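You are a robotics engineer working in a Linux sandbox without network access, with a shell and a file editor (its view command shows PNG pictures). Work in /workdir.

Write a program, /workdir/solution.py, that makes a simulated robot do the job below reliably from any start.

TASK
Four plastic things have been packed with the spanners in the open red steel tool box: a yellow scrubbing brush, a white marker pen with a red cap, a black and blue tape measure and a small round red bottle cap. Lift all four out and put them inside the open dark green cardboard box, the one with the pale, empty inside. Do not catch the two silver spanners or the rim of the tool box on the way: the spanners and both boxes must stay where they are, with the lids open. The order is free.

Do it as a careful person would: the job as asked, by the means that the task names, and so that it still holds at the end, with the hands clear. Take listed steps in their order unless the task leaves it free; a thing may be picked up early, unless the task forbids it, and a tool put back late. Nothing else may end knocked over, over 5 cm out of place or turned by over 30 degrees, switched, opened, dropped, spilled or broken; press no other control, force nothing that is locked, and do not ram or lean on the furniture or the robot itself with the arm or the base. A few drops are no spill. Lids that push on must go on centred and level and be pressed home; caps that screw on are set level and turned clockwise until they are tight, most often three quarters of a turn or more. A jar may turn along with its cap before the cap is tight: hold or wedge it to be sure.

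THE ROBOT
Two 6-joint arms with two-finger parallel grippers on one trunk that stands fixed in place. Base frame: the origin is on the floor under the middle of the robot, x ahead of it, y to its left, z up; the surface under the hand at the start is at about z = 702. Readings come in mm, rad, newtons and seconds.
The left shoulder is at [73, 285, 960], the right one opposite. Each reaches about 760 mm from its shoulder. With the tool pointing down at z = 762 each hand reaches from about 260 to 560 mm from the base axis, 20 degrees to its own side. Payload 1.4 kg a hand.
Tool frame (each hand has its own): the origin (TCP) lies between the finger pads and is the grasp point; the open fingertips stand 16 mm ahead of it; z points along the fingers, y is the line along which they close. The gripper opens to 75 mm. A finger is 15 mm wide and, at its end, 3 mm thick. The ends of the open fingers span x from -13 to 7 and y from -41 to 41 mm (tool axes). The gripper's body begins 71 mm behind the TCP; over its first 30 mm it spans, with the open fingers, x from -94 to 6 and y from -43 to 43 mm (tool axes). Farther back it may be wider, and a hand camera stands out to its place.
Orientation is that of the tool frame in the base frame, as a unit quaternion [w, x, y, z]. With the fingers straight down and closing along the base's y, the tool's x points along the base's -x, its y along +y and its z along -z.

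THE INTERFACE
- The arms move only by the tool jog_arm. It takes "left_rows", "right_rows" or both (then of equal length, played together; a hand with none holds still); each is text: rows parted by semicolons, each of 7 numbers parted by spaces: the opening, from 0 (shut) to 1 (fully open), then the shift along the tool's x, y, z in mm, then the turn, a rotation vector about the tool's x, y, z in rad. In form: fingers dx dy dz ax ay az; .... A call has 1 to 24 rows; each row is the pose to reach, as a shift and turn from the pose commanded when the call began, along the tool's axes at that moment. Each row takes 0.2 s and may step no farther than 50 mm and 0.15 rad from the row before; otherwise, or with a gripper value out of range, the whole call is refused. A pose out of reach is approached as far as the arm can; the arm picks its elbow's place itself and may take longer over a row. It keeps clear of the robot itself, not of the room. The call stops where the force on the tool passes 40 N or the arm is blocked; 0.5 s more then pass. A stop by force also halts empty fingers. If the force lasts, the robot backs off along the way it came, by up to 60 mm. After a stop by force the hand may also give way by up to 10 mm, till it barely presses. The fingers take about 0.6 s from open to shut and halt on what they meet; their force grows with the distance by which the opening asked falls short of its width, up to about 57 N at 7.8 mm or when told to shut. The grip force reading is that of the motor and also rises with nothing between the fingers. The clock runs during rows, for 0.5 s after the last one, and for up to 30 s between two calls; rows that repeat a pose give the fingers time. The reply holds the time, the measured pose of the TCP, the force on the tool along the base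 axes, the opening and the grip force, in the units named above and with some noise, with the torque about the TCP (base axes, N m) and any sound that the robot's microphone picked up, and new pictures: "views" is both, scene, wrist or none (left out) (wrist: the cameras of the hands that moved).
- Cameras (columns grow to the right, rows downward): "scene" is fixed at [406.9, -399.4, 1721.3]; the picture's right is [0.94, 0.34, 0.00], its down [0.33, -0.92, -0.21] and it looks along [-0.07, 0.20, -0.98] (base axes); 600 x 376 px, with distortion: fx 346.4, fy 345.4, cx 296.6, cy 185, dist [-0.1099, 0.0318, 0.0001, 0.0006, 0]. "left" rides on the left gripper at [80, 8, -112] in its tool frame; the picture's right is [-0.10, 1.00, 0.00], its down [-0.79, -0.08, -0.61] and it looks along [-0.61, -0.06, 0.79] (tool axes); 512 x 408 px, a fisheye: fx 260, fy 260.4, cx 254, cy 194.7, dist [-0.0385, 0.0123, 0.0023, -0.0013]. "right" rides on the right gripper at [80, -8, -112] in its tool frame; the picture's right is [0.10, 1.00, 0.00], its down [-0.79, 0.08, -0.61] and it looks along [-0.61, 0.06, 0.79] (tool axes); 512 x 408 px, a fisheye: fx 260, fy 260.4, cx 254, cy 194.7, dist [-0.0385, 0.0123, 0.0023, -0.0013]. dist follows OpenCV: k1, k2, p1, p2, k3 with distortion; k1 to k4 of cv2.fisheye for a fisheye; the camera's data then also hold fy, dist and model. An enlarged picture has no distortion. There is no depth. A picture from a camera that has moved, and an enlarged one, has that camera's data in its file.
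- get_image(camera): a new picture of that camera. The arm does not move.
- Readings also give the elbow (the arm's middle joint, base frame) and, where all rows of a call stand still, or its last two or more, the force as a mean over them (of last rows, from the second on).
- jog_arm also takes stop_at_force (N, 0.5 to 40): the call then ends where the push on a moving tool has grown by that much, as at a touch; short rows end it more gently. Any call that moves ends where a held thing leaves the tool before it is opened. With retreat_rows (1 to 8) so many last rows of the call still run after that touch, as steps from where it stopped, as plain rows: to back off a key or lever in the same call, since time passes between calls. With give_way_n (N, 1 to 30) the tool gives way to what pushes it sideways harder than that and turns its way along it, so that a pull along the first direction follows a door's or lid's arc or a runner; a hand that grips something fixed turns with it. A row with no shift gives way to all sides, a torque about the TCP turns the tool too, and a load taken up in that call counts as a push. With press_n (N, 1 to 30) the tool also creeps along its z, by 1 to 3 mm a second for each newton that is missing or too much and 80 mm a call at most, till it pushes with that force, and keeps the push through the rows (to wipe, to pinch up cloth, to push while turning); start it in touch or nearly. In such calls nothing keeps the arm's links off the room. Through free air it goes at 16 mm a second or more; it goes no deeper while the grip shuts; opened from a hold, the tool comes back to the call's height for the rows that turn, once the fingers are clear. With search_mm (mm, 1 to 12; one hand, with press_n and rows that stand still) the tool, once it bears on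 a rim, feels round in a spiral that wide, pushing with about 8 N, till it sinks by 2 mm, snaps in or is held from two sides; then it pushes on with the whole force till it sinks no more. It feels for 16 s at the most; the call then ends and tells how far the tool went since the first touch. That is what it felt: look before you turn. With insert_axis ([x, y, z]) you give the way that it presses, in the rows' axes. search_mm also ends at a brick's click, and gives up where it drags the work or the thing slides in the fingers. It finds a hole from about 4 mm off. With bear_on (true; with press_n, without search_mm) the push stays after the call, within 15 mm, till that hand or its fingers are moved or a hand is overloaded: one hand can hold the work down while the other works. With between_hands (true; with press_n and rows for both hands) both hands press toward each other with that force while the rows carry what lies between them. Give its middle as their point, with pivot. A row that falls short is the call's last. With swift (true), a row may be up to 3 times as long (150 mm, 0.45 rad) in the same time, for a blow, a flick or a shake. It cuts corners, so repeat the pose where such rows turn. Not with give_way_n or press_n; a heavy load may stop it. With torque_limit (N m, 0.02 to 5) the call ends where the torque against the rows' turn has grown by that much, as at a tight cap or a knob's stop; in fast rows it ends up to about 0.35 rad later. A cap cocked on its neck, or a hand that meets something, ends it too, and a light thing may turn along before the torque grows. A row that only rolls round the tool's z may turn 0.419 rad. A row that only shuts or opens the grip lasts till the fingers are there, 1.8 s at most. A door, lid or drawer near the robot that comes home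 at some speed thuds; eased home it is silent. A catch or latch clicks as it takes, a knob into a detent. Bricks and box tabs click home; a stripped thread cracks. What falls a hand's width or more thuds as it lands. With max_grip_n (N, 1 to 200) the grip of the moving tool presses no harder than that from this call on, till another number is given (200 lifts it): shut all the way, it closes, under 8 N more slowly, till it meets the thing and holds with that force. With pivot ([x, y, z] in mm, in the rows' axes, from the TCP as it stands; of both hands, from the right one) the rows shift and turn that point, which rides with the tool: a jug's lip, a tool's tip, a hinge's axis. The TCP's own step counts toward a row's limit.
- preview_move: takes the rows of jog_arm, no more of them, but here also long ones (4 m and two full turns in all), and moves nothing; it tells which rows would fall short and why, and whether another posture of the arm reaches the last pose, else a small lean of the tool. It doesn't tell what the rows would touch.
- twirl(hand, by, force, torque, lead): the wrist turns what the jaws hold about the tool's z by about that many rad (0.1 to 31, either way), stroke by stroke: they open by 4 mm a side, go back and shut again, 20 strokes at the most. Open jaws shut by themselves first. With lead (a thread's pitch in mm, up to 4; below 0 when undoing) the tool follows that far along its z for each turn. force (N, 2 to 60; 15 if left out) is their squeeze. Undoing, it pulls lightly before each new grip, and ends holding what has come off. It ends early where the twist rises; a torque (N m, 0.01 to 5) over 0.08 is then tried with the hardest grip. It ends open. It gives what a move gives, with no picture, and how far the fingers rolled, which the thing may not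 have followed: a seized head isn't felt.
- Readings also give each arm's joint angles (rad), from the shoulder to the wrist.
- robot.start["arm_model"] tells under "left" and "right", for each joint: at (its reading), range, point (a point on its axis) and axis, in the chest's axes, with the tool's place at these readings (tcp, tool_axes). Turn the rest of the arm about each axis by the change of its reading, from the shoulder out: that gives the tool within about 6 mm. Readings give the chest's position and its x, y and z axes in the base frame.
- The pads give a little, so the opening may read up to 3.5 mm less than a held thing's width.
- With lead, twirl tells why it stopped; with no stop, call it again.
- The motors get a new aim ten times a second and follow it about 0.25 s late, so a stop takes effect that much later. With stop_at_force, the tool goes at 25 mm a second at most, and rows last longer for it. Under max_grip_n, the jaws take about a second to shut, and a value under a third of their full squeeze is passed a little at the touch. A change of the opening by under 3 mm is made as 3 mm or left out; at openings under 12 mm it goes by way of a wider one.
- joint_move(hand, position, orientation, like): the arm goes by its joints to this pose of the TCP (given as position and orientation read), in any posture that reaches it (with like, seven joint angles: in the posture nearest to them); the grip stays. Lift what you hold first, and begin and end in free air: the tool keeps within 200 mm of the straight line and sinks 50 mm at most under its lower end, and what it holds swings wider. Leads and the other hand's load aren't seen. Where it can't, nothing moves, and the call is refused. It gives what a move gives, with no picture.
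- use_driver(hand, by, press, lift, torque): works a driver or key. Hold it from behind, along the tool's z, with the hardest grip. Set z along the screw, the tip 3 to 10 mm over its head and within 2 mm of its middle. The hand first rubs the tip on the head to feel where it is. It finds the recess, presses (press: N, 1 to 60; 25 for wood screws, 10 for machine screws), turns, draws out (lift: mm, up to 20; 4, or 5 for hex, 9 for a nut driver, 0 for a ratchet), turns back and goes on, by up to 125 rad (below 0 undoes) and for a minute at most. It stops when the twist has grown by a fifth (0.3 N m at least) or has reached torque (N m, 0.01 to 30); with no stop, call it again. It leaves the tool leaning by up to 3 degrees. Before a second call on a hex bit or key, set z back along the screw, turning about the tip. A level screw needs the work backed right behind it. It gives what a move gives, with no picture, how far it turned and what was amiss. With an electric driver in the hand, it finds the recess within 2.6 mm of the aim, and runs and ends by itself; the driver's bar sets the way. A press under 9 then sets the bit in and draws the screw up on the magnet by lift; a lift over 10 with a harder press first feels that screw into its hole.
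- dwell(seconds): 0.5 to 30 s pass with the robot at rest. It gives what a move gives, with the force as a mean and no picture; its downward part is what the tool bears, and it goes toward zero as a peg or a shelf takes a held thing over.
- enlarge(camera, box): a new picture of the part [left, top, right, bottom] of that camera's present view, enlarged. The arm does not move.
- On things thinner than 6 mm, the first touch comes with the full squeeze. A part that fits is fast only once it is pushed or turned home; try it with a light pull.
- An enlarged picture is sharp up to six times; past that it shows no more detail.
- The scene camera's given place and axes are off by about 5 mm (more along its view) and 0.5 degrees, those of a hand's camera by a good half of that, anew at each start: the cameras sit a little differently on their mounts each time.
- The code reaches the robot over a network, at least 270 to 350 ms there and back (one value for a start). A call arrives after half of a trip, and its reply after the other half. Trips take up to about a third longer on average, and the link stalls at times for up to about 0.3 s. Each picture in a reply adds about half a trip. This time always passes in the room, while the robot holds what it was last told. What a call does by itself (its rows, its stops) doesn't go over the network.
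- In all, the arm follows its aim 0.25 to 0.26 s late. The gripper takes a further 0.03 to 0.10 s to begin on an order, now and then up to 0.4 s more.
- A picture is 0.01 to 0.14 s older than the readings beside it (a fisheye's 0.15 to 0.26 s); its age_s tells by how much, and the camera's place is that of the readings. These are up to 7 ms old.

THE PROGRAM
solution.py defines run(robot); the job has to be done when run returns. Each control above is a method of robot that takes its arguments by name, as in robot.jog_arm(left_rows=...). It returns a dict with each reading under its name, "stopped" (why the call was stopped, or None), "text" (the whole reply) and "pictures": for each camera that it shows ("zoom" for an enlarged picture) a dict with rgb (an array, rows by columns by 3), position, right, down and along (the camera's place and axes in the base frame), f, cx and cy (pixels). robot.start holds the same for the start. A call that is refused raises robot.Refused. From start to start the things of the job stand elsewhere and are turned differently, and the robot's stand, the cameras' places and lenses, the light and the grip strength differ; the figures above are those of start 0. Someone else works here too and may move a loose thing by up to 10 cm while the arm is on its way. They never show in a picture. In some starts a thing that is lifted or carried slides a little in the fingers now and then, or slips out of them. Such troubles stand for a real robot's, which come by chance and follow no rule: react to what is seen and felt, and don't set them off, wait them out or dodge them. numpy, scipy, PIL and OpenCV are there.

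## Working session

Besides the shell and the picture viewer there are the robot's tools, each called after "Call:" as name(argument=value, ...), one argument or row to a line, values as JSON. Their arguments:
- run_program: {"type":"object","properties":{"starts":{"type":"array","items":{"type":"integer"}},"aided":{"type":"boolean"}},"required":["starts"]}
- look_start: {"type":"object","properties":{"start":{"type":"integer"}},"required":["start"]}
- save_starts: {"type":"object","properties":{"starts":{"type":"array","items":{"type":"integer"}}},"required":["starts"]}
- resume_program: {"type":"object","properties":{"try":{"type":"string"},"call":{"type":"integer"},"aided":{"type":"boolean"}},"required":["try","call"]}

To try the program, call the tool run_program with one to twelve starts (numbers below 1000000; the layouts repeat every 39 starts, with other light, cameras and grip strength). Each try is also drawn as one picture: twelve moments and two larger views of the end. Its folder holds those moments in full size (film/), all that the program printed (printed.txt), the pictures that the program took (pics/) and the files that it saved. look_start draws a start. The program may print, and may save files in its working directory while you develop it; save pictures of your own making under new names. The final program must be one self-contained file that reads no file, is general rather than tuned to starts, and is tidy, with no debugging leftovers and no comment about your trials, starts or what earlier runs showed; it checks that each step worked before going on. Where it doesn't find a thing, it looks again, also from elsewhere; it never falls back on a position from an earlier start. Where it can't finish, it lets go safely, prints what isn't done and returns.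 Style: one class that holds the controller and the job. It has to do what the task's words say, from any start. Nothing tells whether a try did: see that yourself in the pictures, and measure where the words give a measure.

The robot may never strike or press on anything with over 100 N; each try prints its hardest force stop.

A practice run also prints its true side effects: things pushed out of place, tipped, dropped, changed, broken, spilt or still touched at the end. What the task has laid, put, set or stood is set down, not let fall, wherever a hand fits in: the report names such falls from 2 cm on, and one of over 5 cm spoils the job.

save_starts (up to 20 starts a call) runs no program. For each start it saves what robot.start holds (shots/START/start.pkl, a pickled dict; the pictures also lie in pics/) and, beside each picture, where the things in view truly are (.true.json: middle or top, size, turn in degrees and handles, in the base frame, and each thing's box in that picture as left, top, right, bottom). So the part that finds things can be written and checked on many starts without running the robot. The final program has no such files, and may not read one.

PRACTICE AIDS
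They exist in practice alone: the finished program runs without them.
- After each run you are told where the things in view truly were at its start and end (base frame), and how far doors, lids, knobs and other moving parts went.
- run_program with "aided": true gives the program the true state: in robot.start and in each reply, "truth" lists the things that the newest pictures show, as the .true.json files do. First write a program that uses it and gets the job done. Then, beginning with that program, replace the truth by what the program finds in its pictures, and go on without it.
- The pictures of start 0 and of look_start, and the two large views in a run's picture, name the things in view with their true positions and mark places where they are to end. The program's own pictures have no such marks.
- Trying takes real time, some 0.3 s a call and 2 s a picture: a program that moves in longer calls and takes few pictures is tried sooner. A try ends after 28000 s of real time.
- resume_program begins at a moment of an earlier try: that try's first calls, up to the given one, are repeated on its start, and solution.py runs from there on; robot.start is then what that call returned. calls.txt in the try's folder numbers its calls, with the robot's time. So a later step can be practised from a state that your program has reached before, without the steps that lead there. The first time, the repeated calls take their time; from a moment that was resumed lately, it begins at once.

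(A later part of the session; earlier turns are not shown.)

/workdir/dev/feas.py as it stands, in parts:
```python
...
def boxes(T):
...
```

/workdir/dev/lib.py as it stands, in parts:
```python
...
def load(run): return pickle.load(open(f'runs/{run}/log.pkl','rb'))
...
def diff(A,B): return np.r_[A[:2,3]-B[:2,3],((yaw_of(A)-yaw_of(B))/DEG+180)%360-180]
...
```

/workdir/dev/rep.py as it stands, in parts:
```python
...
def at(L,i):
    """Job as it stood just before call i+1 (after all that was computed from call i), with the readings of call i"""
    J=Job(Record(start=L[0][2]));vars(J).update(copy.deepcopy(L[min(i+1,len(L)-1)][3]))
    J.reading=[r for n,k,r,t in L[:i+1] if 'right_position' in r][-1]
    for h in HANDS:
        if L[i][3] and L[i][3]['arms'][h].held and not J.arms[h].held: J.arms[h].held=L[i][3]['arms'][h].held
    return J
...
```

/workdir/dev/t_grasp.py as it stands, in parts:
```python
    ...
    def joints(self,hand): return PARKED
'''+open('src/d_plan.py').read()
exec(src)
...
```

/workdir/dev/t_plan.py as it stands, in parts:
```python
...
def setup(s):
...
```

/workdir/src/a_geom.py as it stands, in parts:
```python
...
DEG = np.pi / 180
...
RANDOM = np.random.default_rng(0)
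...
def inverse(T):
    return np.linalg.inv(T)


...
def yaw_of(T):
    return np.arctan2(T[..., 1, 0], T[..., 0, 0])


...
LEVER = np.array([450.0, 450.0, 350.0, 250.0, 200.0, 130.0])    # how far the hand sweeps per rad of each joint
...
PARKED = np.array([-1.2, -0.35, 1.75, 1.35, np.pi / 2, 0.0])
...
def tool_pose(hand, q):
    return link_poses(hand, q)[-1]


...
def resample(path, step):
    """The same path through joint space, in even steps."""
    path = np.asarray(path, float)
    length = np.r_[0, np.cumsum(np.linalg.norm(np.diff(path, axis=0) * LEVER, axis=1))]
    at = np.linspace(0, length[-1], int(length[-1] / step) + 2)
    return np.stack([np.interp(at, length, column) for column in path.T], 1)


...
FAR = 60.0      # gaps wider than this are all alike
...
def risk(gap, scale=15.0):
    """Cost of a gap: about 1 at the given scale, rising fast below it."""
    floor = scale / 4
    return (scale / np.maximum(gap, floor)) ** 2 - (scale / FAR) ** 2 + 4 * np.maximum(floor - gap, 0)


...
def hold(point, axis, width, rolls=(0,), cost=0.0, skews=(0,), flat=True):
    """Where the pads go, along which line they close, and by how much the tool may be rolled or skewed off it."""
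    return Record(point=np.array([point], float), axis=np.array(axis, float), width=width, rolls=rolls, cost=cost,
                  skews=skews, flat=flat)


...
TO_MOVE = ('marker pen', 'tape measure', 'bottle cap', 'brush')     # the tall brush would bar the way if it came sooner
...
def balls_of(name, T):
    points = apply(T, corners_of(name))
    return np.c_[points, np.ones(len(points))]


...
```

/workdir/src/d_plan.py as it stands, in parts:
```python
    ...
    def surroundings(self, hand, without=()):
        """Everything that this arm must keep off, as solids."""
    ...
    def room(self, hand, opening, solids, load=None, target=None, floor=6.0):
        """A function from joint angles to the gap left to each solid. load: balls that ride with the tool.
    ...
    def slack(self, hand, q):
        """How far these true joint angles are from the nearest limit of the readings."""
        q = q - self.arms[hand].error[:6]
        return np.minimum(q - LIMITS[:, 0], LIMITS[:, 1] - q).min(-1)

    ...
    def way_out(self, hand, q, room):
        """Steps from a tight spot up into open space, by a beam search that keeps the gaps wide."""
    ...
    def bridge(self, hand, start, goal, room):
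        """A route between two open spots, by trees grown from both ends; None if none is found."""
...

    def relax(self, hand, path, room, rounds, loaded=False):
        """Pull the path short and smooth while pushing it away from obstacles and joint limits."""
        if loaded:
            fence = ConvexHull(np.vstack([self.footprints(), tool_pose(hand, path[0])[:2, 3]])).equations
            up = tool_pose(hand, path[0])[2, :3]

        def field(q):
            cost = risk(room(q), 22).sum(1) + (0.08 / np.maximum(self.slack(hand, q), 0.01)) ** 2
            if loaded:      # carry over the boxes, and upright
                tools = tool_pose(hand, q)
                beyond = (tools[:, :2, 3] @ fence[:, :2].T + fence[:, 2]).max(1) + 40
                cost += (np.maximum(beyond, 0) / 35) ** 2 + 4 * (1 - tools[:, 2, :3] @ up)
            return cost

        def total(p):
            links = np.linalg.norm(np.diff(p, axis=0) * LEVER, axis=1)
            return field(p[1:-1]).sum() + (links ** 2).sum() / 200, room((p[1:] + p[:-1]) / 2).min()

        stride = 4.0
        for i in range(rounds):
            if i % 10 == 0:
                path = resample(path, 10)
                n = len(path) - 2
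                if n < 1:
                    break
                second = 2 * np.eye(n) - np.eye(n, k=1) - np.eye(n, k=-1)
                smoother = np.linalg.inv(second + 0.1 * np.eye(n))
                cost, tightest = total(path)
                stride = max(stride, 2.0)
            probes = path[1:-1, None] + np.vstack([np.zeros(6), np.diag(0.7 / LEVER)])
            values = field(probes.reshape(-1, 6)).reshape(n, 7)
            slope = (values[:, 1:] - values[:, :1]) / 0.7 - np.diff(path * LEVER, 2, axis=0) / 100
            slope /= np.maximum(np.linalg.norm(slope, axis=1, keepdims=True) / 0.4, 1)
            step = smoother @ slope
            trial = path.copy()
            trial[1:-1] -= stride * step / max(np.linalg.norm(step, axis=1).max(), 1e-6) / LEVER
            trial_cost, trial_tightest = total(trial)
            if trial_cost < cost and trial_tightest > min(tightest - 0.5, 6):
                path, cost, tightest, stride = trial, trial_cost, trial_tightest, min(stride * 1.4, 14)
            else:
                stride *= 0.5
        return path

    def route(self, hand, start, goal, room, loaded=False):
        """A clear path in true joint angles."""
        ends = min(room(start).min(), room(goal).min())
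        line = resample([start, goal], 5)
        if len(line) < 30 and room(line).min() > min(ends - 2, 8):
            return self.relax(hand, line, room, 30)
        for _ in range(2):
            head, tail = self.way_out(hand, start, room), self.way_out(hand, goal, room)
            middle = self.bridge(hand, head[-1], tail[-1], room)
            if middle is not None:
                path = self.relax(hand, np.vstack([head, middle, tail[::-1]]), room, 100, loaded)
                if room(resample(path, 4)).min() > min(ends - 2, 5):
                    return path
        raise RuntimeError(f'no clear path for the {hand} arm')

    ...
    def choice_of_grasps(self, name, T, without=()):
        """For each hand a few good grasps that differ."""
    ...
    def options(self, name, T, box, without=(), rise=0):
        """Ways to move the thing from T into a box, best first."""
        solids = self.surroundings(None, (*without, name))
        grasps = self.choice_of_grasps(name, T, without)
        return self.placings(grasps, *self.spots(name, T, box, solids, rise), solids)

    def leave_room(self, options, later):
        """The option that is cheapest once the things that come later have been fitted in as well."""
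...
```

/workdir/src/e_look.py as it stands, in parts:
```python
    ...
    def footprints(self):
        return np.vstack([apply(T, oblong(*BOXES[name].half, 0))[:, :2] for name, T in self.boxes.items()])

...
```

```bash
cd /workdir && for f in lib wrap rep t_plan t_shift fake build t_fit t_start; do echo "--- $f"; cat dev/$f.py; done; ls runs; ls shots/0 shots/0/*
```

```text
--- lib
import sys,time,pickle,glob,os; sys.path.insert(0,'dev'); sys.path.insert(0,'.')
from tab import truth,starts
from mont import mont
for f in ['a_geom','b_see']:
    if os.path.exists(f'src/{f}.py'): exec(compile(open(f'src/{f}.py').read(),f'src/{f}.py','exec'))
np.set_printoptions(precision=1,suppress=True,linewidth=170)
NM={'tape measure':'tape measure','marker pen':'marker pen','bottle cap':'lid','brush':'scrubbing brush','long spanner':'spannerL','short spanner':'spannerS'}
P=lambda t:planar(t['centre'][0],t['centre'][1],t['yaw']*DEG)
def start(s): return pickle.load(open(f'shots/{s}/start.pkl','rb'))
def load(run): return pickle.load(open(f'runs/{run}/log.pkl','rb'))
def xyy(T): return np.r_[T[:2,3],yaw_of(T)]
def diff(A,B): return np.r_[A[:2,3]-B[:2,3],((yaw_of(A)-yaw_of(B))/DEG+180)%360-180]
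def show(view,clouds,sc=1.5,gam=0.75,label=''):
    im=cv2.resize(view.rgb[:,:,::-1],None,fx=sc,fy=sc,interpolation=cv2.INTER_CUBIC); im=(255*(np.clip(im,0,255)/255.)**gam).astype(np.uint8)
    for c in clouds:
        for u in (pixels(view,c)+0.5)*sc-0.5: cv2.circle(im,np.int32(np.clip(u,-999,9999)*16),12,(255,255,0),-1,cv2.LINE_AA,4)
    cv2.putText(im,str(label),(3,14),0,0.5,(0,255,255),1)
    return im
S6=[0,1,2,8,18,22,26,28,29,33,34,37]
def pics(run):
    d={}
    for n,k,r,t in load(run):
        if r.get('pictures') and n!='start':
            for c,p in r['pictures'].items(): d[t if t!='park' else 'park'+c]=(p,r)
    return d
DEBUG=lambda *a:None
def job():
    src=''.join(open(f).read() for f in sorted(glob.glob('src/[c-z]_*.py')))
    exec(compile(src,'job','exec'),globals())
--- wrap

import pickle, time, traceback, copy
np.set_printoptions(precision=1, suppress=True, linewidth=170)
_G = Record(job=None, rec=None)
def DEBUG(*a):
    with open('debug.txt', 'a') as f:
        print(f'[{len(_G.rec.log) - 1} {_G.job.reading["time_s"]:.0f}s]', *[round(float(x), 2) if isinstance(x, (float, np.floating)) else x for x in a], file=f)
class Rec:
    def __init__(s, r): s.r = r; s.start = r.start; s.Refused = r.Refused; s.log = [('start', {}, r.start, None)]
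    def __getattr__(s, n):
        def f(**k):
            J = _G.job
            state = copy.deepcopy({key: getattr(J, key) for key in ('boxes', 'things', 'bottles', 'arms')})
            rep = getattr(s.r, n)(**k); s.log.append((n, k, rep, state)); return rep
        return f
def run(robot):
    R = _G.rec = Rec(robot); J = _G.job = Job(R); t0 = time.time(); c0 = time.process_time()
    def say(*a): DEBUG('PRINT', *a); __import__('builtins').print(*a)
    globals()['print'] = lambda *a, **k: __import__('builtins').print(*a, **k) if k else say(*a)
    try:
        J.run()
    except Exception:
        say(traceback.format_exc()[-700:])
    finally:
        DEBUG('end real', round(time.time() - t0), 'cpu', round(time.process_time() - c0))
        pickle.dump(R.log, open('log.pkl', 'wb'))
--- rep
from lib import *
import lib; lib.job(); from lib import *
import copy
def at(L,i):
    """Job as it stood just before call i+1 (after all that was computed from call i), with the readings of call i"""
    J=Job(Record(start=L[0][2]));vars(J).update(copy.deepcopy(L[min(i+1,len(L)-1)][3]))
    J.reading=[r for n,k,r,t in L[:i+1] if 'right_position' in r][-1]
    for h in HANDS:
        if L[i][3] and L[i][3]['arms'][h].held and not J.arms[h].held: J.arms[h].held=L[i][3]['arms'][h].held
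    return J
def pic(L,i):
    J=at(L,i);c,p=list(L[i][2]['pictures'].items())[-1]
    return J,c,(J.hand_view(c,p) if c in HANDS else view_of(p))
def overlay(L,i,sc=1):
    J,c,v=pic(L,i);cl=[apply(T,corners_of(k)) for k,T in J.things.items()]+[apply(T,BOXES[k].edges[0,::2]) for k,T in J.boxes.items()]
    if c in HANDS and J.arms[c].held: cl.append(apply(J.tool(c)@J.arms[c].held.carried,corners_of(J.arms[c].held.name)))
    return show(v,cl,sc,0.7,i)
if __name__=='__main__':
    L=load(sys.argv[1]);mont([overlay(L,int(i),0.85 if L[int(i)][0]=='enlarge' else 1) for i in sys.argv[2:]],'v/a.png',3)
--- t_plan
from lib import *
import lib; lib.job(); from lib import *
from fake import Fake
def setup(s):
    F=Fake(s);J=Job(F);T=truth(s)
    J.boxes={'steel':P(T['red tool box']),'card':P(T['green brake pad box'])}
    rel={'bottle cap':(-120,-70),'tape measure':(-121,20),'short spanner':(-60,-10),'marker pen':(-10,-20),'long spanner':(55,17),'brush':(110,-17)}
    J.things={k:set_down(k,J.boxes['steel']@planar(*v,-np.pi/2),FLOOR) for k,v in rel.items()}
    J.bottles=[set_down('bottle',P(T['fuel bottle cap']),BENCH)] if 'fuel bottle cap' in T else []
    for h in HANDS:
        Tl=tool_pose(h,PARKED);F.r[h+'_position']=list(Tl[:3,3]);F.r[h+'_orientation']=list(np.roll(Rotation.from_matrix(Tl[:3,:3]).as_quat(),1));F.cmd[h]=Tl;J.arms[h].aim=PARKED.copy()
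    J.reading=F.r
    return J
if __name__=='__main__':
  for s in list(map(int,sys.argv[1:])) or starts:
    if s==9: continue
    J=setup(s);t=time.time();r='';todo=list(TO_MOVE)
    for name in TO_MOVE:
        todo.remove(name);o=J.options(name,J.things[name],'card')
        if not o: r+=f' | {name[:4]} none'; del J.things[name]; continue
        w=J.leave_room(o,todo);g=w.grasp;J.arms[g.hand].seen_at=g.q;rel=inverse(J.boxes['card'])@w.thing
        r+=f' | {name[:4]} {g.hand[0]} {g.cost:.0f}+{w.cost-g.cost:.0f} ({rel[0,3]:.0f},{rel[1,3]:.0f})';J.things[name]=w.thing
    print(s,r,f'{time.time()-t:.0f}s',flush=True)
--- t_shift
from t_plan import *
for s in map(int,sys.argv[1:]):
    J=setup(s);todo=list(TO_MOVE);print(s,end=' ')
    for name in TO_MOVE:
        todo.remove(name)
        for k in range(3):
            o=J.options(name,J.things[name],'card')
            if o and o[0].grasp.cost<=AWKWARD: break
            t=time.time();w=J.best_shift(name,o[0].grasp.cost if o else 40)
            if w is None: print('no shift',end=' ');break
            a=inverse(J.boxes['steel'])@J.things[name];b=inverse(J.boxes['steel'])@w.thing
            if hasattr(w,'stroke'):
                g=J.room(w.hand,0,J.surroundings(None,(name,)),floor=FAR)(w.q)[0];S=J.surroundings(None,(name,))
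                print(f'\n   {name[:4]} push {w.hand[0]} cost {w.cost:.0f} after {w.after:.0f} stroke',w.stroke[:2],'lean',round(np.arccos(-w.tool[2,2])/DEG),'gap',g.min().round(),S[g.argmin()].tag,diff(b,a),f'{time.time()-t:.0f}s',end=' ')
            else: print(f'\n   {name[:4]} relay {w.grasp.hand[0]} cost {w.cost:.0f} after {w.after:.0f}',diff(b,a),f'{time.time()-t:.0f}s',end=' ')
            J.things[name]=w.thing
        if not o: print(name[:4],'NONE',end=' ');del J.things[name];continue
        w=J.leave_room(o,todo);g=w.grasp;J.arms[g.hand].seen_at=g.q;J.things[name]=w.thing
        print(f'| {name[:4]} {g.hand[0]} {g.cost:.0f}+{w.cost-g.cost:.0f}',end=' ')
    print(flush=True)
--- fake
"""kinematic stand-in for the robot (no pictures of its own)"""
from lib import *
import copy
class Fake:
    class Refused(Exception): pass
    def __init__(s,n):
        s.start=start(n); s.start['truth']=[dict(t,name=t['name']) for t in truth(n).values()]; s.r=dict(s.start); s.cmd={}; s.calls=0; s.rows=0; s.trace=[]
        for h in HANDS:
            T=shift(*s.r[h+'_position']);T[:3,:3]=Rotation.from_quat(np.roll(s.r[h+'_orientation'],-1)).as_matrix();s.cmd[h]=T
        s.width=lambda h,o:o
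    def jog_arm(s,**k):
        s.r=dict(s.r); s.calls+=1
        for h in HANDS:
            if h+'_rows' in k:
                rows=np.array([[float(v) for v in r.split()] for r in k[h+'_rows'].split(';')]); assert len(rows)<=24
                Ts=[s.cmd[h]]+[s.cmd[h]@pose_of(r[1:]) for r in rows]
                for a,b in zip(Ts[:-1],Ts[1:]):
                    t=twist_of(inverse(a)@b); assert np.linalg.norm(t[:3])<=50 and np.linalg.norm(t[3:])<=0.15,t
                s.cmd[h]=T=Ts[-1]; s.rows+=len(rows); s.trace.append((h,np.array(Ts)))
                s.r[h+'_position']=list(T[:3,3]); s.r[h+'_orientation']=list(np.roll(Rotation.from_matrix(T[:3,:3]).as_quat(),1)); s.r[h+'_opening']=s.width(h,rows[-1,0]*75)
                s.r['time_s']+=0.9+0.2*len(rows)
        return s.r
    def get_image(s,**k): return s.r
    def enlarge(s,**k): return s.r
if __name__=='__main__':
    g={};exec(compile(open('solution.py').read(),'solution.py','exec'),g);os.chdir('/workdir')
    for n in map(int,sys.argv[1:]):
        F=Fake(n);os.chdir('/tmp');t=time.time();g['run'](F);os.chdir('/workdir');print(n,F.calls,F.rows,round(time.time()-t))
--- build
"""python dev/build.py dev|final"""
import sys,glob,re
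src=''.join(open(f).read() for f in sorted(glob.glob('/workdir/src/*.py')))
if sys.argv[1]=='final':
    src=re.sub(r'^ *DEBUG\(.*\n','',src,flags=re.M)
else:
    src+=open('/workdir/dev/wrap.py').read()
open('/workdir/solution.py','w').write(src);compile(src,'s','exec');print(len(src.splitlines()),'lines')
--- t_fit
from lib import *
S=pickle.load(open('v/sheets.pkl','rb'));E={}
for s,tag,sh,th in S:
    sh.clues={}
    for k in TO_MOVE:
        if k not in th: continue
        j0=judge(sh,SHAPES[k],th[k])
        if j0[0]<0.35: continue
        T=slide(sh,SHAPES[k],shift(3,-3)@th[k],3)[0];j=judge(sh,SHAPES[k],T);e=diff(T,th[k]);E.setdefault((k,tag=='scene'),[]).append(np.r_[e,j])
        if np.hypot(*e[:2])>4.5 or j[1]<0.4 or (abs(e[2])>6 and k!='bottle cap'): print(s,tag,k,e,np.round(j,2))
np.set_printoptions(precision=2)
for k,e in sorted(E.items()): print(k,len(e),'mean',np.mean(e,0),'sd',np.std(e,0))
for s,tag,sh,th in S:
    if tag in ('scene','view'):
        r=[];t=time.time()
        for name in ('brush','tape measure','marker pen','bottle cap','long spanner','short spanner'):
            T=hunt(sh,name)
            if T is None: r.append('none');continue
            j=judge(sh,SHAPES[name],T);e=diff(T,th.get(name,T))
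            r.append(f'{np.hypot(*e[:2]):.0f}{"L" if T[2,2]<.9 else ""}:{j[0]:.1f}/{j[1]:.1f}');claim(sh,SHAPES[name],T)
        print(s,tag[0],' '.join(r),f'{time.time()-t:.0f}s',end='\n' if tag=='view' else '  ||  ')
--- t_start
from lib import *
import lib; lib.job(); from lib import *
r=[]
for s in map(int,sys.argv[2:]):
    T=truth(s)
    if sys.argv[1]=='steel':
        J=Job(Record(start=start(s)));v=view_of(J.robot.start['pictures']['scene'])
        S=find_box(bench_sheet(v,J.robot_solids()),BOXES['steel']);e=diff(S,P(T['red tool box']));r.append(f'{s}:{e[0]:.0f},{e[1]:.0f},{e[2]:.0f}')
    else:
        L=load(f'006_start{s}');d=pics(f'006_start{s}');J=Job(Record(start=L[0][2]));J.reading=[r for n,k,r,t in L if n=='jog_arm' and t in ('','park')][-1];A=pickle.load(open('v/boxes.pkl','rb'))[s];J.boxes={'steel':A['steel1'],'card':A['card1']};t=time.time()
        J.find_bottles(view_of(d['scene'][0]));print(s,T['fuel bottle cap']['centre'] if 'fuel bottle cap' in T else None,[b[:2,3] for b in J.bottles],round(time.time()-t))
print(' '.join(r))
003_start3
004_start3
005_start3
006_start0
006_start1
006_start18
006_start2
006_start22
006_start26
006_start28
006_start29
006_start33
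006_start34
006_start37
006_start8
007_start0
shots/0/start.pkl

shots/0:
pics
start.pkl

shots/0/pics:
000_left.json
000_left.png
000_left.true.json
000_right.json
000_right.png
000_right.true.json
000_scene.json
000_scene.png
000_scene.true.json
```

```bash
cd /workdir && python - <<'E'
import cv2,numpy as np
ims=[]
for s in (0,18,28,33,55,26):
    im=cv2.imread(f'shots/{s}/pics/000_scene.png')
    im=cv2.resize(im[0:300,100:550],None,fx=1.3,fy=1.3,interpolation=cv2.INTER_CUBIC)
    cv2.putText(im,str(s),(5,20),0,0.7,(0,255,255),2)
    ims.append(im)
cv2.imwrite('v/a.png',np.vstack([np.hstack(ims[:3]),np.hstack(ims[3:])]))
E
cat runs/007_start0/debug.txt | head -120
```

```text
[2 6s] fingers [ 4.5  2.3 -6.5] 0.91
[5 16s] fingers [ 1.1  0.  -4.6] 0.89
[7 16s] map card 1 [ 376.2 -414.3] -71.2 0.93
[8 16s] map steel 1 [452.4 -55.6] 0.18 1.0
[8 16s] found brush steel [563.  -72.1 705. ] -89.35 1.0
[8 16s] found tape measure steel [329.3 -34.6 705. ] -89.76 1.0
[8 16s] found marker pen steel [443.2 -75.4 714.2] -89.81 1.0
[8 16s] found bottle cap steel [ 331.3 -126.1  716. ] -11.56 1.0
[8 16s] found long spanner steel [507.4 -37.6 705. ] -89.98 1.0
[8 16s] found short spanner steel [391.5 -66.  705. ] -90.31 1.0
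[8 16s] pack [('mark', np.float64(5.7)), ('bott', np.float64(10.0)), ('brus', np.float64(9.5)), ('tape', np.float64(10.8))] 44.77
[8 16s] move marker pen right 3.86 5.68
[9 38s] register 464 [-1.9  2.3 -0.2]
[11 55s] register 482 [ 6.1 -5.2 -0.3]
[11 55s] recheck brush 0.92 0.89 0.92 [2.7 1.3]
[11 55s] recheck tape measure 0.99 0.18 0.23 [ 3.5 -3.9]
[11 55s] recheck marker pen 0.71 0.4 0.4 [0.2 0.7]
[11 55s] recheck long spanner 0.93 0.26 0.31 [-0.6 -0.5]
[11 55s] recheck short spanner 0.8 -0.05 0.11 [ -0.8 -11.5]
[11 55s] PRINT Taking stock anew: the short spanner is not where it was
[14 65s] map card 0 [ 376.8 -413.8] -71.43 0.9
[15 65s] map steel 0 [452.3 -55.6] 0.15 0.99
[15 65s] recheck brush 1.0 0.94 0.94 [0.2 0.3]
[15 65s] recheck tape measure 1.0 0.87 0.88 [ 0.4 -0.1]
[15 65s] recheck marker pen 1.0 0.68 0.72 [0.2 0.5]
[15 65s] recheck bottle cap 1.0 0.73 0.74 [ 0.3 -0.1]
[15 65s] recheck long spanner 1.0 0.75 0.75 [-0.3  0.5]
[15 65s] found short spanner steel [391.5 -65.9 705. ] -90.29 1.0
[15 65s] pack [('bott', np.float64(8.8)), ('mark', np.float64(3.1)), ('brus', np.float64(8.4)), ('tape', np.float64(10.7))] 40.22
[15 65s] move marker pen right 2.07 3.14
[18 92s] register 471 [0.1 1.4 1. ]
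[18 92s] recheck brush 1.0 0.95 0.97 [4.9 4.1]
[18 92s] recheck tape measure 1.01 0.5 0.53 [0.4 0.1]
[18 92s] recheck marker pen 0.83 0.43 0.45 [ 0.  -0.3]
[18 92s] recheck bottle cap 0.85 0.74 0.82 [ 0.3 -1.8]
[18 92s] recheck long spanner 0.82 0.48 0.58 [ 1.1 -1.1]
[18 92s] recheck short spanner 1.0 0.56 0.65 [-0.7 -9. ]
[19 95s] register 358 [ 0.6  1.2 -0.3]
[19 95s] recheck brush 0.94 0.93 0.95 [ 3.  -2.6]
[19 95s] recheck tape measure 0.96 0.34 0.38 [-2.5  2.6]
[19 95s] recheck marker pen 0.89 0.41 0.44 [ 0.  -0.8]
[19 95s] recheck bottle cap 0.98 0.79 0.81 [ 0.3 -1.2]
[19 95s] recheck long spanner 0.59 0.72 0.73 [-0.  -0.8]
[19 95s] recheck short spanner 0.88 0.51 0.53 [-0.3 -4. ]
[22 101s] grip marker pen 15.8
[24 108s] box [-4.  -3.   2.9] 0.94
[24 108s] load [  0.9  -1.2 -12.4 -11.4] 0.83 1.0
[25 111s] box [0.9 0.7 0.7] 0.96
[25 111s] load [ 1.8 -5.4 -5.4  0.1] 1.21 1.22
[31 122s] map card 0 [ 376.6 -413.7] -71.47 0.92
[32 122s] map steel 0 [452.3 -55.6] 0.15 1.0
[32 122s] recheck brush 1.0 0.94 0.94 [0.2 0.4]
[32 122s] recheck tape measure 1.0 0.87 0.87 [ 0.4 -0.3]
[32 122s] recheck bottle cap 1.0 0.71 0.73 [ 0.  -0.1]
[32 122s] recheck long spanner 1.0 0.72 0.73 [-0.4  0.1]
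[32 122s] recheck short spanner 1.0 0.67 0.67 [-0.1  0.4]
[32 122s] recheck marker pen 1.0 0.39 0.53 [-3.5 -0.2]
[32 122s] pack [('bott', np.float64(14.7)), ('brus', np.float64(7.0)), ('tape', np.float64(15.0))] 37.21
[32 122s] move tape measure right 1.31 15.04
[34 142s] register 487 [-0.8 -3.8  2.9]
[34 142s] recheck brush 0.78 0.91 0.9 [1.4 7.8]
[34 142s] recheck tape measure 1.0 0.87 0.89 [ 1.3 -0.6]
[34 142s] recheck bottle cap 0.64 0.77 0.91 [ 0.2 -1.8]
[34 142s] recheck long spanner 0.95 0.23 0.24 [-0.4 -0.3]
[34 142s] recheck short spanner 0.88 0.47 0.53 [ 0.1 -5.4]
[35 145s] register 478 [ 0.6  0.  -0.1]
[35 145s] recheck tape measure 0.99 0.9 0.91 [0.9 0.5]
[35 145s] recheck long spanner 0.86 0.1 0.26 [ -0.3 -15.2]
[35 145s] PRINT Taking stock anew: the long spanner is not where it was
[39 155s] map card 0 [ 376.6 -413.6] -71.53 0.91
[40 155s] map steel 0 [452.3 -55.6] 0.15 0.99
[40 155s] recheck brush 1.0 0.94 0.95 [-0.   0.3]
[40 155s] recheck tape measure 1.0 0.87 0.88 [ 0.4 -0. ]
[40 155s] recheck bottle cap 1.01 0.7 0.74 [-0.8  1.5]
[40 155s] recheck short spanner 1.0 0.66 0.68 [-0.2 -0.3]
[40 155s] recheck marker pen 1.0 0.51 0.55 [-0.1 -0.2]
[40 155s] found long spanner steel [507.3 -36.9 705. ] -90.06 1.0
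[40 155s] pack [('brus', np.float64(7.1)), ('bott', np.float64(12.5)), ('tape', np.float64(13.6))] 38.61
[40 155s] move tape measure right 1.94 13.62
[42 177s] register 497 [-0.3  0.9  0.4]
[42 177s] recheck brush 0.82 0.97 0.96 [3.6 9. ]
[42 177s] recheck tape measure 0.95 0.87 0.9 [ 0.4 -0.2]
[42 177s] recheck bottle cap 0.99 0.14 0.17 [-0.3  1.9]
[42 177s] recheck short spanner 1.0 0.69 0.69 [-0.1 -0.1]
[42 177s] recheck long spanner 1.0 0.38 0.41 [ 0.2 -1.7]
[43 180s] register 479 [ 0.6 -0.3 -0.2]
[43 180s] recheck tape measure 1.01 0.9 0.87 [2.1 0.3]
[43 180s] recheck bottle cap 0.83 0.7 0.71 [-0.2  0.5]
[43 180s] recheck short spanner 0.95 0.56 0.58 [ 0.2 -0.9]
[43 180s] recheck long spanner 1.02 0.17 0.23 [  0.2 -13. ]
[45 184s] grip tape measure 31.7
[46 188s] box [-2.  -4.5  2. ] 0.96
[46 188s] load [ 0.9 -2.   2.2 -0.4] 0.23 0.24
[47 191s] box [ 0.1 -0.4  1. ] 0.97
[47 191s] load [ 0.8 -1.5  1.9 -0.1] 0.23 0.24
[53 205s] map card 0 [ 375.5 -415.9] -71.22 0.9
[54 205s] map steel 0 [452.2 -55.5] 0.17 1.0
[54 205s] recheck brush 1.0 0.94 0.95 [0.2 0.2]
[54 205s] recheck bottle cap 1.01 0.69 0.73 [-0.4  1.6]
[54 205s] recheck short spanner 1.0 0.62 0.63 [-0.4 -0. ]
[54 205s] recheck marker pen 1.0 0.51 0.55 [-0.8 -0.3]
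[54 205s] recheck long spanner 0.96 0.7 0.71 [-0.4 -0. ]
[54 205s] recheck tape measure 0.99 0.69 0.99 [-9.7 -8. ]
[54 205s] pack [('bott', np.float64(12.0)), ('brus', np.float64(8.8))] 20.98
[54 205s] move bottle cap right 4.25 12.0
[55 210s] PRINT Taking stock anew: no clear path for the right arm
[57 210s] map card 0 [ 375.5 -415.8] -71.28 0.9
[58 210s] map steel 0 [452.3 -55.6] 0.15 0.99
[58 210s] recheck brush 1.0 0.94 0.95 [0.2 0.1]
[58 210s] recheck bottle cap 1.01 0.68 0.72 [-0.4  1.4]
[58 210s] recheck short spanner 1.0 0.62 0.63 [-0.6 -0.3]
[58 210s] recheck marker pen 1.0 0.51 0.55 [-1.2 -0.4]
[58 210s] recheck long spanner 0.96 0.7 0.71 [-0.4 -0.6]
[58 210s] recheck tape measure 0.99 0.99 0.97 [-0.4 -3.4]
[58 210s] pack [('bott', np.float64(12.0)), ('brus', np.float64(8.8))] 20.97
[58 210s] move bottle cap right 4.25 11.98
[60 238s] register 498 [ 1.9 -2.3  4.1]
[60 238s] recheck bottle cap 0.99 0.79 0.81 [-0.8  1.1]
[60 238s] recheck short spanner 1.0 0.23 0.27 [ -0.2 -13.2]
[60 238s] recheck long spanner 0.52 -0.19 -0.16 [ 0.2 -1.5]
```

View /workdir/v/a.png

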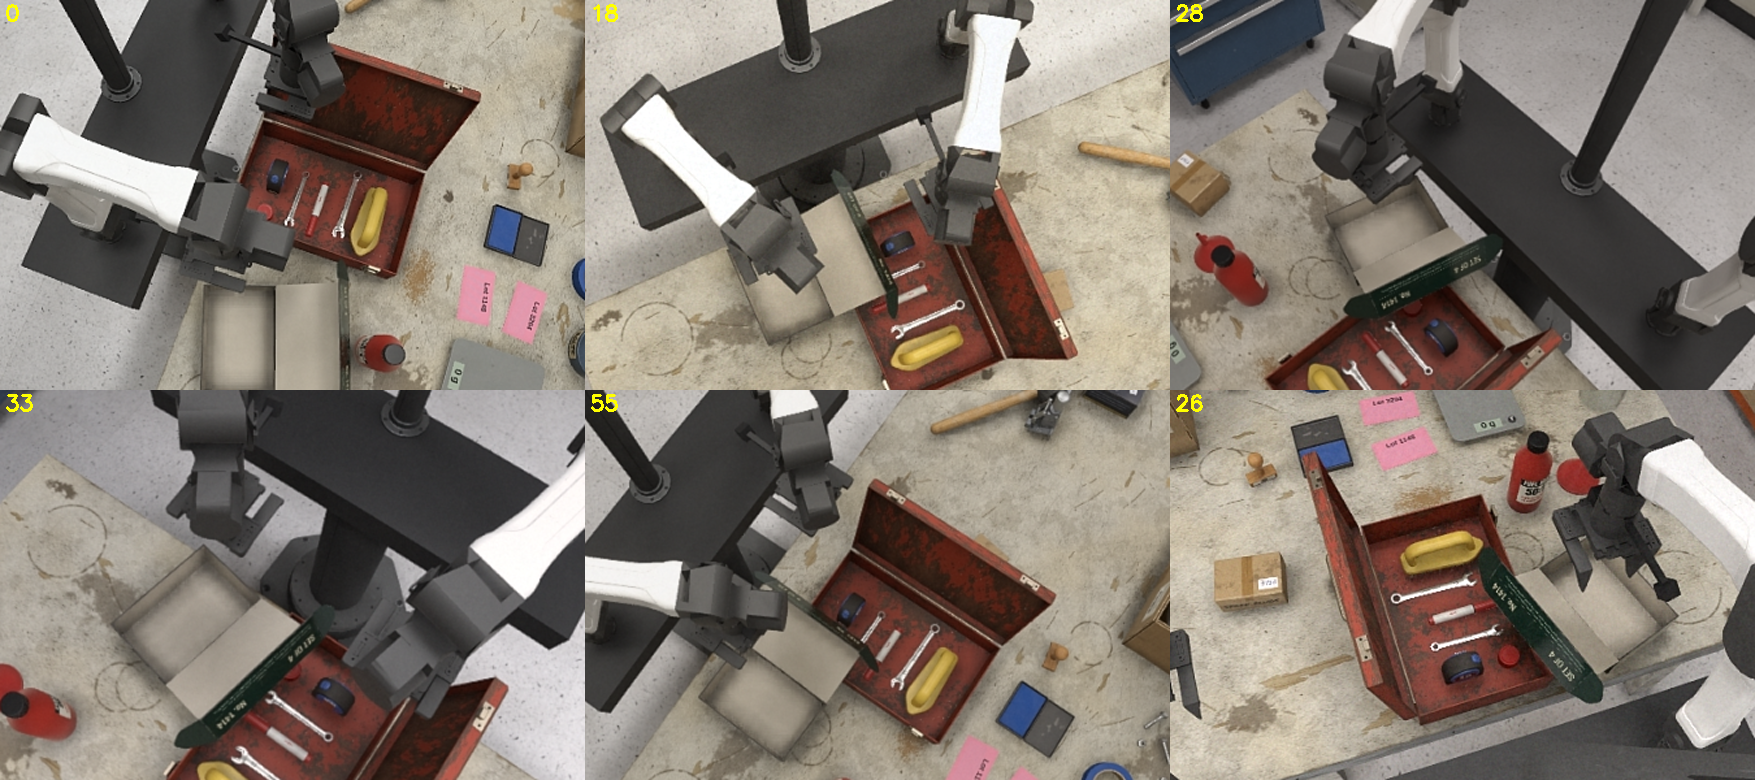

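```bash
cd /workdir && cat > dev/t_route.py <<'E'
from rep import *
L=load('007_start0');J=at(L,54)
name='bottle cap';o=J.options(name,J.things[name],'card')
for k in range(6):
    w=o[k];g=w.grasp;hand=g.hand
    load_=balls_of(name,g.carried);S=J.surroundings(hand,(name,));room=J.room(hand,g.hold.width,S,load_)
    t=time.time()
    head,tail=J.way_out(hand,g.q,room),J.way_out(hand,w.q,room);mid=J.bridge(hand,head[-1],tail[-1],room)
    p=J.relax(hand,np.vstack([head,mid,tail[::-1]]),room,100,True) if mid is not None else None
    f=lambda p:(room(resample(p,4)).min().round(1),S[room(resample(p,4)).min(0).argmin()].tag)
    print(k,round(w.cost),round(g.cost),'ends',room(g.q).min().round(1),room(w.q).min().round(1),'head',len(head),f(head),'tail',len(tail),f(tail),'mid',mid is not None and f(mid),'all',p is not None and f(p),round(time.time()-t,1))
E
python dev/t_route.py
```

```text
0 11 6 ends 5.4 8.0 head 5 (np.float32(5.4), 'floor') tail 6 (np.float32(8.0), 'floor') mid (np.float32(24.5), 'card lid') all (np.float32(5.4), 'floor') 4.0
1 12 4 ends 7.5 8.0 head 4 (np.float32(7.5), 'floor') tail 6 (np.float32(8.0), 'floor') mid (np.float32(24.4), 'steel') all (np.float32(4.9), 'packed') 3.1
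2 14 6 ends 5.4 8.0 head 4 (np.float32(5.4), 'floor') tail 6 (np.float32(8.0), 'floor') mid (np.float32(23.5), 'card lid') all (np.float32(5.4), 'floor') 3.0
3 15 6 ends 5.4 8.0 head 5 (np.float32(5.4), 'floor') tail 7 (np.float32(8.0), 'floor') mid (np.float32(27.7), 'card') all (np.float32(5.4), 'floor') 3.2
4 16 9 ends 5.4 8.0 head 4 (np.float32(5.4), 'floor') tail 5 (np.float32(8.0), 'floor') mid (np.float32(28.9), 'trunk') all (np.float32(3.9), 'packed') 5.2
5 16 4 ends 7.5 8.0 head 4 (np.float32(7.5), 'floor') tail 6 (np.float32(8.0), 'floor') mid (np.float32(26.2), 'steel') all (np.float32(7.5), 'floor') 3.6
```

```bash
cd /workdir && python - <<'E'
import re
p='src/d_plan.py';s=open(p).read()
a=s.index('    def relax(');b=s.index('    def route(')
s=s[:a]+'''    def relax(self, hand, path, room, rounds, loaded=False):
        """Pull the path short and smooth while pushing it away from obstacles and joint limits."""
        if loaded:
            fence = ConvexHull(np.vstack([self.footprints(), tool_pose(hand, path[0])[:2, 3]])).equations
            up = tool_pose(hand, path[0])[2, :3]

        def field(q):
            gap = room(q)
            cost = risk(gap, 22).sum(1) + (0.08 / np.maximum(self.slack(hand, q), 0.01)) ** 2
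            if loaded:      # carry over the boxes, and upright
                tools = tool_pose(hand, q)
                beyond = (tools[:, :2, 3] @ fence[:, :2].T + fence[:, 2]).max(1) + 40
                cost += (np.maximum(beyond, 0) / 35) ** 2 + 4 * (1 - tools[:, 2, :3] @ up)
            return cost, gap.min()

        def total(p):
            length = np.linalg.norm(np.diff(p, axis=0) * LEVER, axis=1).sum()
            cost, tightest = field(resample(p, 5))
            return (np.trapezoid(cost + 0.5) / (len(cost) - 1)) * length, tightest

        (cost, tightest), stride = total(path), 4.0
        for _ in range(rounds):
            trial = resample(path, 10)
            n = len(trial) - 2
            if n < 1:
                break
            probes = trial[1:-1, None] + np.vstack([np.zeros(6), np.diag(0.7 / LEVER)])
            values = field(probes.reshape(-1, 6))[0].reshape(n, 7)
            slope = (values[:, 1:] - values[:, :1]) / 0.7
            slope -= np.diff(trial * LEVER, 2, axis=0) * (0.5 + np.minimum(values[:, :1], 1.5)) / 100
            along = (trial[2:] - trial[:-2]) * LEVER
            slope -= along * ((slope * along).sum(1) / ((along ** 2).sum(1) + 1e-6))[:, None]
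            slope /= np.maximum(np.linalg.norm(slope, axis=1, keepdims=True) / 0.4, 1)
            step = np.linalg.solve(RANDOM.uniform(2.02, 2.4) * np.eye(n) - np.eye(n, k=1) - np.eye(n, k=-1), slope)
            trial[1:-1] -= stride * step / max(np.linalg.norm(step, axis=1).max(), 1e-6) / LEVER
            trial_cost, trial_tightest = total(trial)
            if trial_cost < cost and trial_tightest >= min(tightest, 8) - 0.01:
                path, cost, tightest, stride = trial, trial_cost, trial_tightest, min(stride * 1.4, 16)
            else:
                stride = stride / 2 if stride > 1 else 6.0
        return path

'''+s[b:]
open(p,'w').write(s)
E
python -c "import numpy; print(numpy.__version__)"; python dev/t_route.py
```

```text
2.3.5
0 11 6 ends 5.4 8.0 head 5 (np.float32(5.4), 'floor') tail 6 (np.float32(8.0), 'floor') mid (np.float32(24.5), 'card lid') all (np.float32(5.4), 'floor') 3.6
1 12 4 ends 7.5 8.0 head 5 (np.float32(7.5), 'floor') tail 7 (np.float32(7.1), 'packed') mid (np.float32(25.1), 'card') all (np.float32(7.5), 'floor') 3.8
2 14 6 ends 5.4 8.0 head 4 (np.float32(5.4), 'floor') tail 4 (np.float32(8.0), 'floor') mid (np.float32(23.8), 'card lid') all (np.float32(5.4), 'floor') 4.2
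3 15 6 ends 5.4 8.0 head 5 (np.float32(5.4), 'floor') tail 7 (np.float32(8.0), 'floor') mid (np.float32(27.6), 'steel') all (np.float32(5.4), 'floor') 3.2
4 16 9 ends 5.4 8.0 head 6 (np.float32(5.4), 'floor') tail 6 (np.float32(8.0), 'floor') mid (np.float32(25.2), 'steel') all (np.float32(5.4), 'floor') 3.0
5 16 4 ends 7.5 8.0 head 4 (np.float32(7.5), 'floor') tail 5 (np.float32(8.0), 'floor') mid (np.float32(24.1), 'card') all (np.float32(7.5), 'floor') 3.2
```

```bash
cd /workdir && sed -i 's|            return (np.trapezoid(cost + 0.5) / (len(cost) - 1)) \* length, tightest|            return (cost[1:] + cost[:-1] + 1).mean() * length, tightest|' src/d_plan.py && cat > dev/t_paths.py <<'E'
from t_plan import *
def q(J,hand,a,b,room,S,loaded=False):
    t=time.time()
    try: p=J.route(hand,a,b,room,loaded)
    except RuntimeError: return 'FAIL'
    p=resample(p,4);g=room(p);k=np.array([s.tag not in('floor','packed')+(name,) for s in S]);g=g[:,k].min(1)
    return f'{g[0]:.0f}/{g.min():.0f}/{g[-1]:.0f}:{len(p)*4}:{time.time()-t:.0f}s'
for s in map(int,sys.argv[1:]):
    J=setup(s);todo=list(TO_MOVE);print(s)
    for name in TO_MOVE:
        todo.remove(name);o=J.options(name,J.things[name],'card')
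        if not o: del J.things[name];continue
        w=J.leave_room(o,todo);g=w.grasp;hand=g.hand;J.arms[hand].seen_at=g.q
        S=J.surroundings(hand);r=[q(J,hand,PARKED,g.q,J.room(hand,g.opening,S,target=name),S)]
        S=J.surroundings(hand,(name,));r.append(q(J,hand,g.q,w.q,J.room(hand,g.hold.width,S,balls_of(name,g.carried)),S,True))
        J.things[name]=w.thing;S=J.surroundings(hand);r.append(q(J,hand,w.q,PARKED,J.room(hand,g.hold.width+12,S,target='packed'),S))
        print('  ',name[:4],hand[0],f'{g.cost:.0f}+{w.cost-g.cost:.0f}',*r,flush=True)
E
(timeout 550 python dev/t_paths.py 0 2 8 22 > v/o1.txt 2>&1 &) ; timeout 550 python dev/t_paths.py 26 29 34 37 > v/o2.txt 2>&1; sleep 5; cat v/o1.txt v/o2.txt
```

```text
0
   mark r 3+1 60/17/17:1516:10s 28/24/24:952:10s 21/21/60:712:4s
   tape r 2+12 60/24/24:1104:8s 34/8/8:1436:12s 6/6/60:760:6s
   bott r 4+11 60/12/12:1200:7s 21/9/9:1656:10s 19/19/60:720:6s
   brus r 2+7 60/22/22:1172:7s 11/11/16:1828:17s 20/20/60:716:4s
2
   mark r 5+4 60/17/17:1372:9s 17/9/9:1328:16s 25/25/60:892:6s
   tape r 2+7 60/24/24:1348:9s 31/16/16:1172:9s 16/16/60:824:5s
   bott r 7+10 60/9/9:1332:8s 19/9/9:1360:13s 17/17/60:812:6s
   brus r 3+8 60/35/44:1200:4s 11/9/9:1688:14s 13/13/60:864:4s
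8
   mark r 11+2 60/13/13:1528:7s 13/12/12:944:14s 12/12/60:948:7s
   tape r 3+8 60/23/23:1324:10s 27/15/15:1248:11s 9/9/60:904:6s
   bott r 5+9 60/10/10:1476:8s 22/8/8:784:10s 8/8/60:960:8s
   brus l 12+9 60/22/23:2196:14s 11/9/9:776:15s 18/18/60:1600:11s
22
   mark r 3+3 60/17/17:1932:13s 28/21/24:1176:14s 25/25/60:704:5s
   tape r 1+8 60/24/24:1280:9s 35/15/15:1212:12s 9/9/60:616:3s
   bott r 4+14 60/12/12:1280:8s 21/9/9:1400:11s 7/7/60:808:3s
26
   mark r 9+4 60/14/15:1872:13s 15/9/9:1332:15s 16/16/60:796:6s
   tape r 12+5 60/13/13:1740:11s 14/14/16:792:11s 21/21/60:820:6s
   brus r 1+9 60/33/37:1100:5s 11/9/9:1072:12s 13/13/60:796:5s
29
   mark r 6+3 60/17/17:1376:5s 22/20/20:568:7s 15/15/60:1644:9s
   tape r 1+7 60/24/24:1412:8s 35/9/9:592:6s 29/29/60:1308:8s
   bott r 6+17 60/11/11:1484:8s 23/18/18:612:8s 12/12/60:2088:12s
34
   mark l 4+1 60/17/17:1140:8s 22/21/21:528:8s 21/21/60:2032:14s
   tape l 1+11 60/24/24:1488:7s 35/14/14:1084:7s 9/9/60:1328:6s
   bott l 6+9 60/11/11:1176:8s 21/9/9:960:9s 11/10/60:1892:15s
   brus l 4+8 60/37/37:1416:10s 11/9/9:960:15s 15/15/60:1836:11s
37
   mark r 5+3 60/15/17:1948:22s 17/15/25:1672:32s 22/22/60:780:5s
   tape r 2+12 60/24/24:1236:9s 34/12/12:912:9s 6/6/60:688:4s
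   bott r 5+11 60/17/17:1228:8s 25/9/9:988:10s 10/10/60:848:7s
   brus r 3+8 60/24/24:1716:12s 11/9/9:1080:16s 20/20/60:908:6s
```

```bash
cd /workdir && python - <<'E'
p='src/d_plan.py';s=open(p).read()
s=s.replace('''        (cost, tightest), stride = total(path), 4.0
        for _ in range(rounds):
            trial = resample(path, 10)
            n = len(trial) - 2
            if n < 1:
                break
''','''        (cost, tightest), stride, history = total(path), 4.0, [np.inf] * 15
        for _ in range(rounds):
            trial, history = resample(path, 10), history + [cost]
            n = len(trial) - 2
            if n < 1 or cost > 0.98 * history[-16]:
                break
''')
open(p,'w').write(s)
E
cat > dev/t_hard.py <<'E'
from t_plan import *
for s in map(int,sys.argv[1:]):
    J=setup(s);C=J.boxes['card'];St=J.boxes['steel']
    print(s,'steel',St[:2,3],round(yaw_of(St)/DEG),'lid dir in steel',round((yaw_of(inverse(St)@C)/DEG+90)),end=' ')
    for name in TO_MOVE[:3]:
        T=J.things[name];p=(inverse(C)@T)[:2,3]
        G=J.choice_of_grasps(name,T);r='none'
        if G:
            g=G[0];S=J.surroundings(None,(name,));gap=J.room(g.hand,g.opening,S,floor=FAR)(g.q)[0];o=np.argsort(gap)[:2]
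            r=f'{g.hand[0]} {g.cost:.0f} '+' '.join(f'{S[i].tag}:{gap[i]:.0f}' for i in o)
        print(f'\n    {name[:4]} out from lid {p[1]-208.5:.0f} along {p[0]:.0f}:',r,end='');del J.things[name]
    print()
E
python dev/t_hard.py 18 55 28 33 26 32 36 38
```

```text
18 steel [510.  20.] 0 lid dir in steel 91 
    mark out from lid 14 along 135: r 10 card lid:15 steel:18
    tape out from lid 56 along 25: l 36 card lid:5 steel:5
    bott out from lid -34 along 24: none
55 steel [561.  20.] 0 lid dir in steel 88 
    mark out from lid 30 along 142: r 14 card lid:11 card lid:12
    tape out from lid 66 along 29: l 28 card lid:6 steel:7
    bott out from lid -24 along 34: none
28 steel [482.  20.] 0 lid dir in steel 78 
    mark out from lid 39 along 129: r 6 steel:14 short spanner:17
    tape out from lid 55 along 13: none
    bott out from lid -33 along 32: none
33 steel [550. 154.] 0 lid dir in steel 80 
    mark out from lid 53 along 31: l 6 short spanner:17 card lid:19
    tape out from lid 73 along -85: l 17 card lid:5 steel:9
    bott out from lid -15 along -69: none
26 steel [450. -77.] 0 lid dir in steel 108 
    mark out from lid 12 along 139: r 9 card lid:15 steel:17
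    tape out from lid 85 along 46: r 12 card lid:9 steel:12
    bott out from lid -1 along 19: none
32 steel [510. 120.] 0 lid dir in steel 145 
    mark out from lid -77 along 231: l 4 short spanner:17 long spanner:29
    tape out from lid 37 along 201: l 11 steel:9 card lid:10
    bott out from lid -16 along 127: l 24 card lid:5 card lid:7
36 steel [500. 117.] 0 lid dir in steel 95 
    mark out from lid 61 along 68: l 7 short spanner:17 card lid:18
    tape out from lid 110 along -39: l 3 steel:22 steel:24
    bott out from lid 20 along -46: l 10 steel:12 card lid:14
38 steel [500. 103.] 0 lid dir in steel 139 
    mark out from lid -50 along 221: l 4 short spanner:17 steel:23
    tape out from lid 60 along 178: l 8 steel:17 card lid:20
    bott out from lid 1 along 111: l 8 card lid:16 steel:16
```

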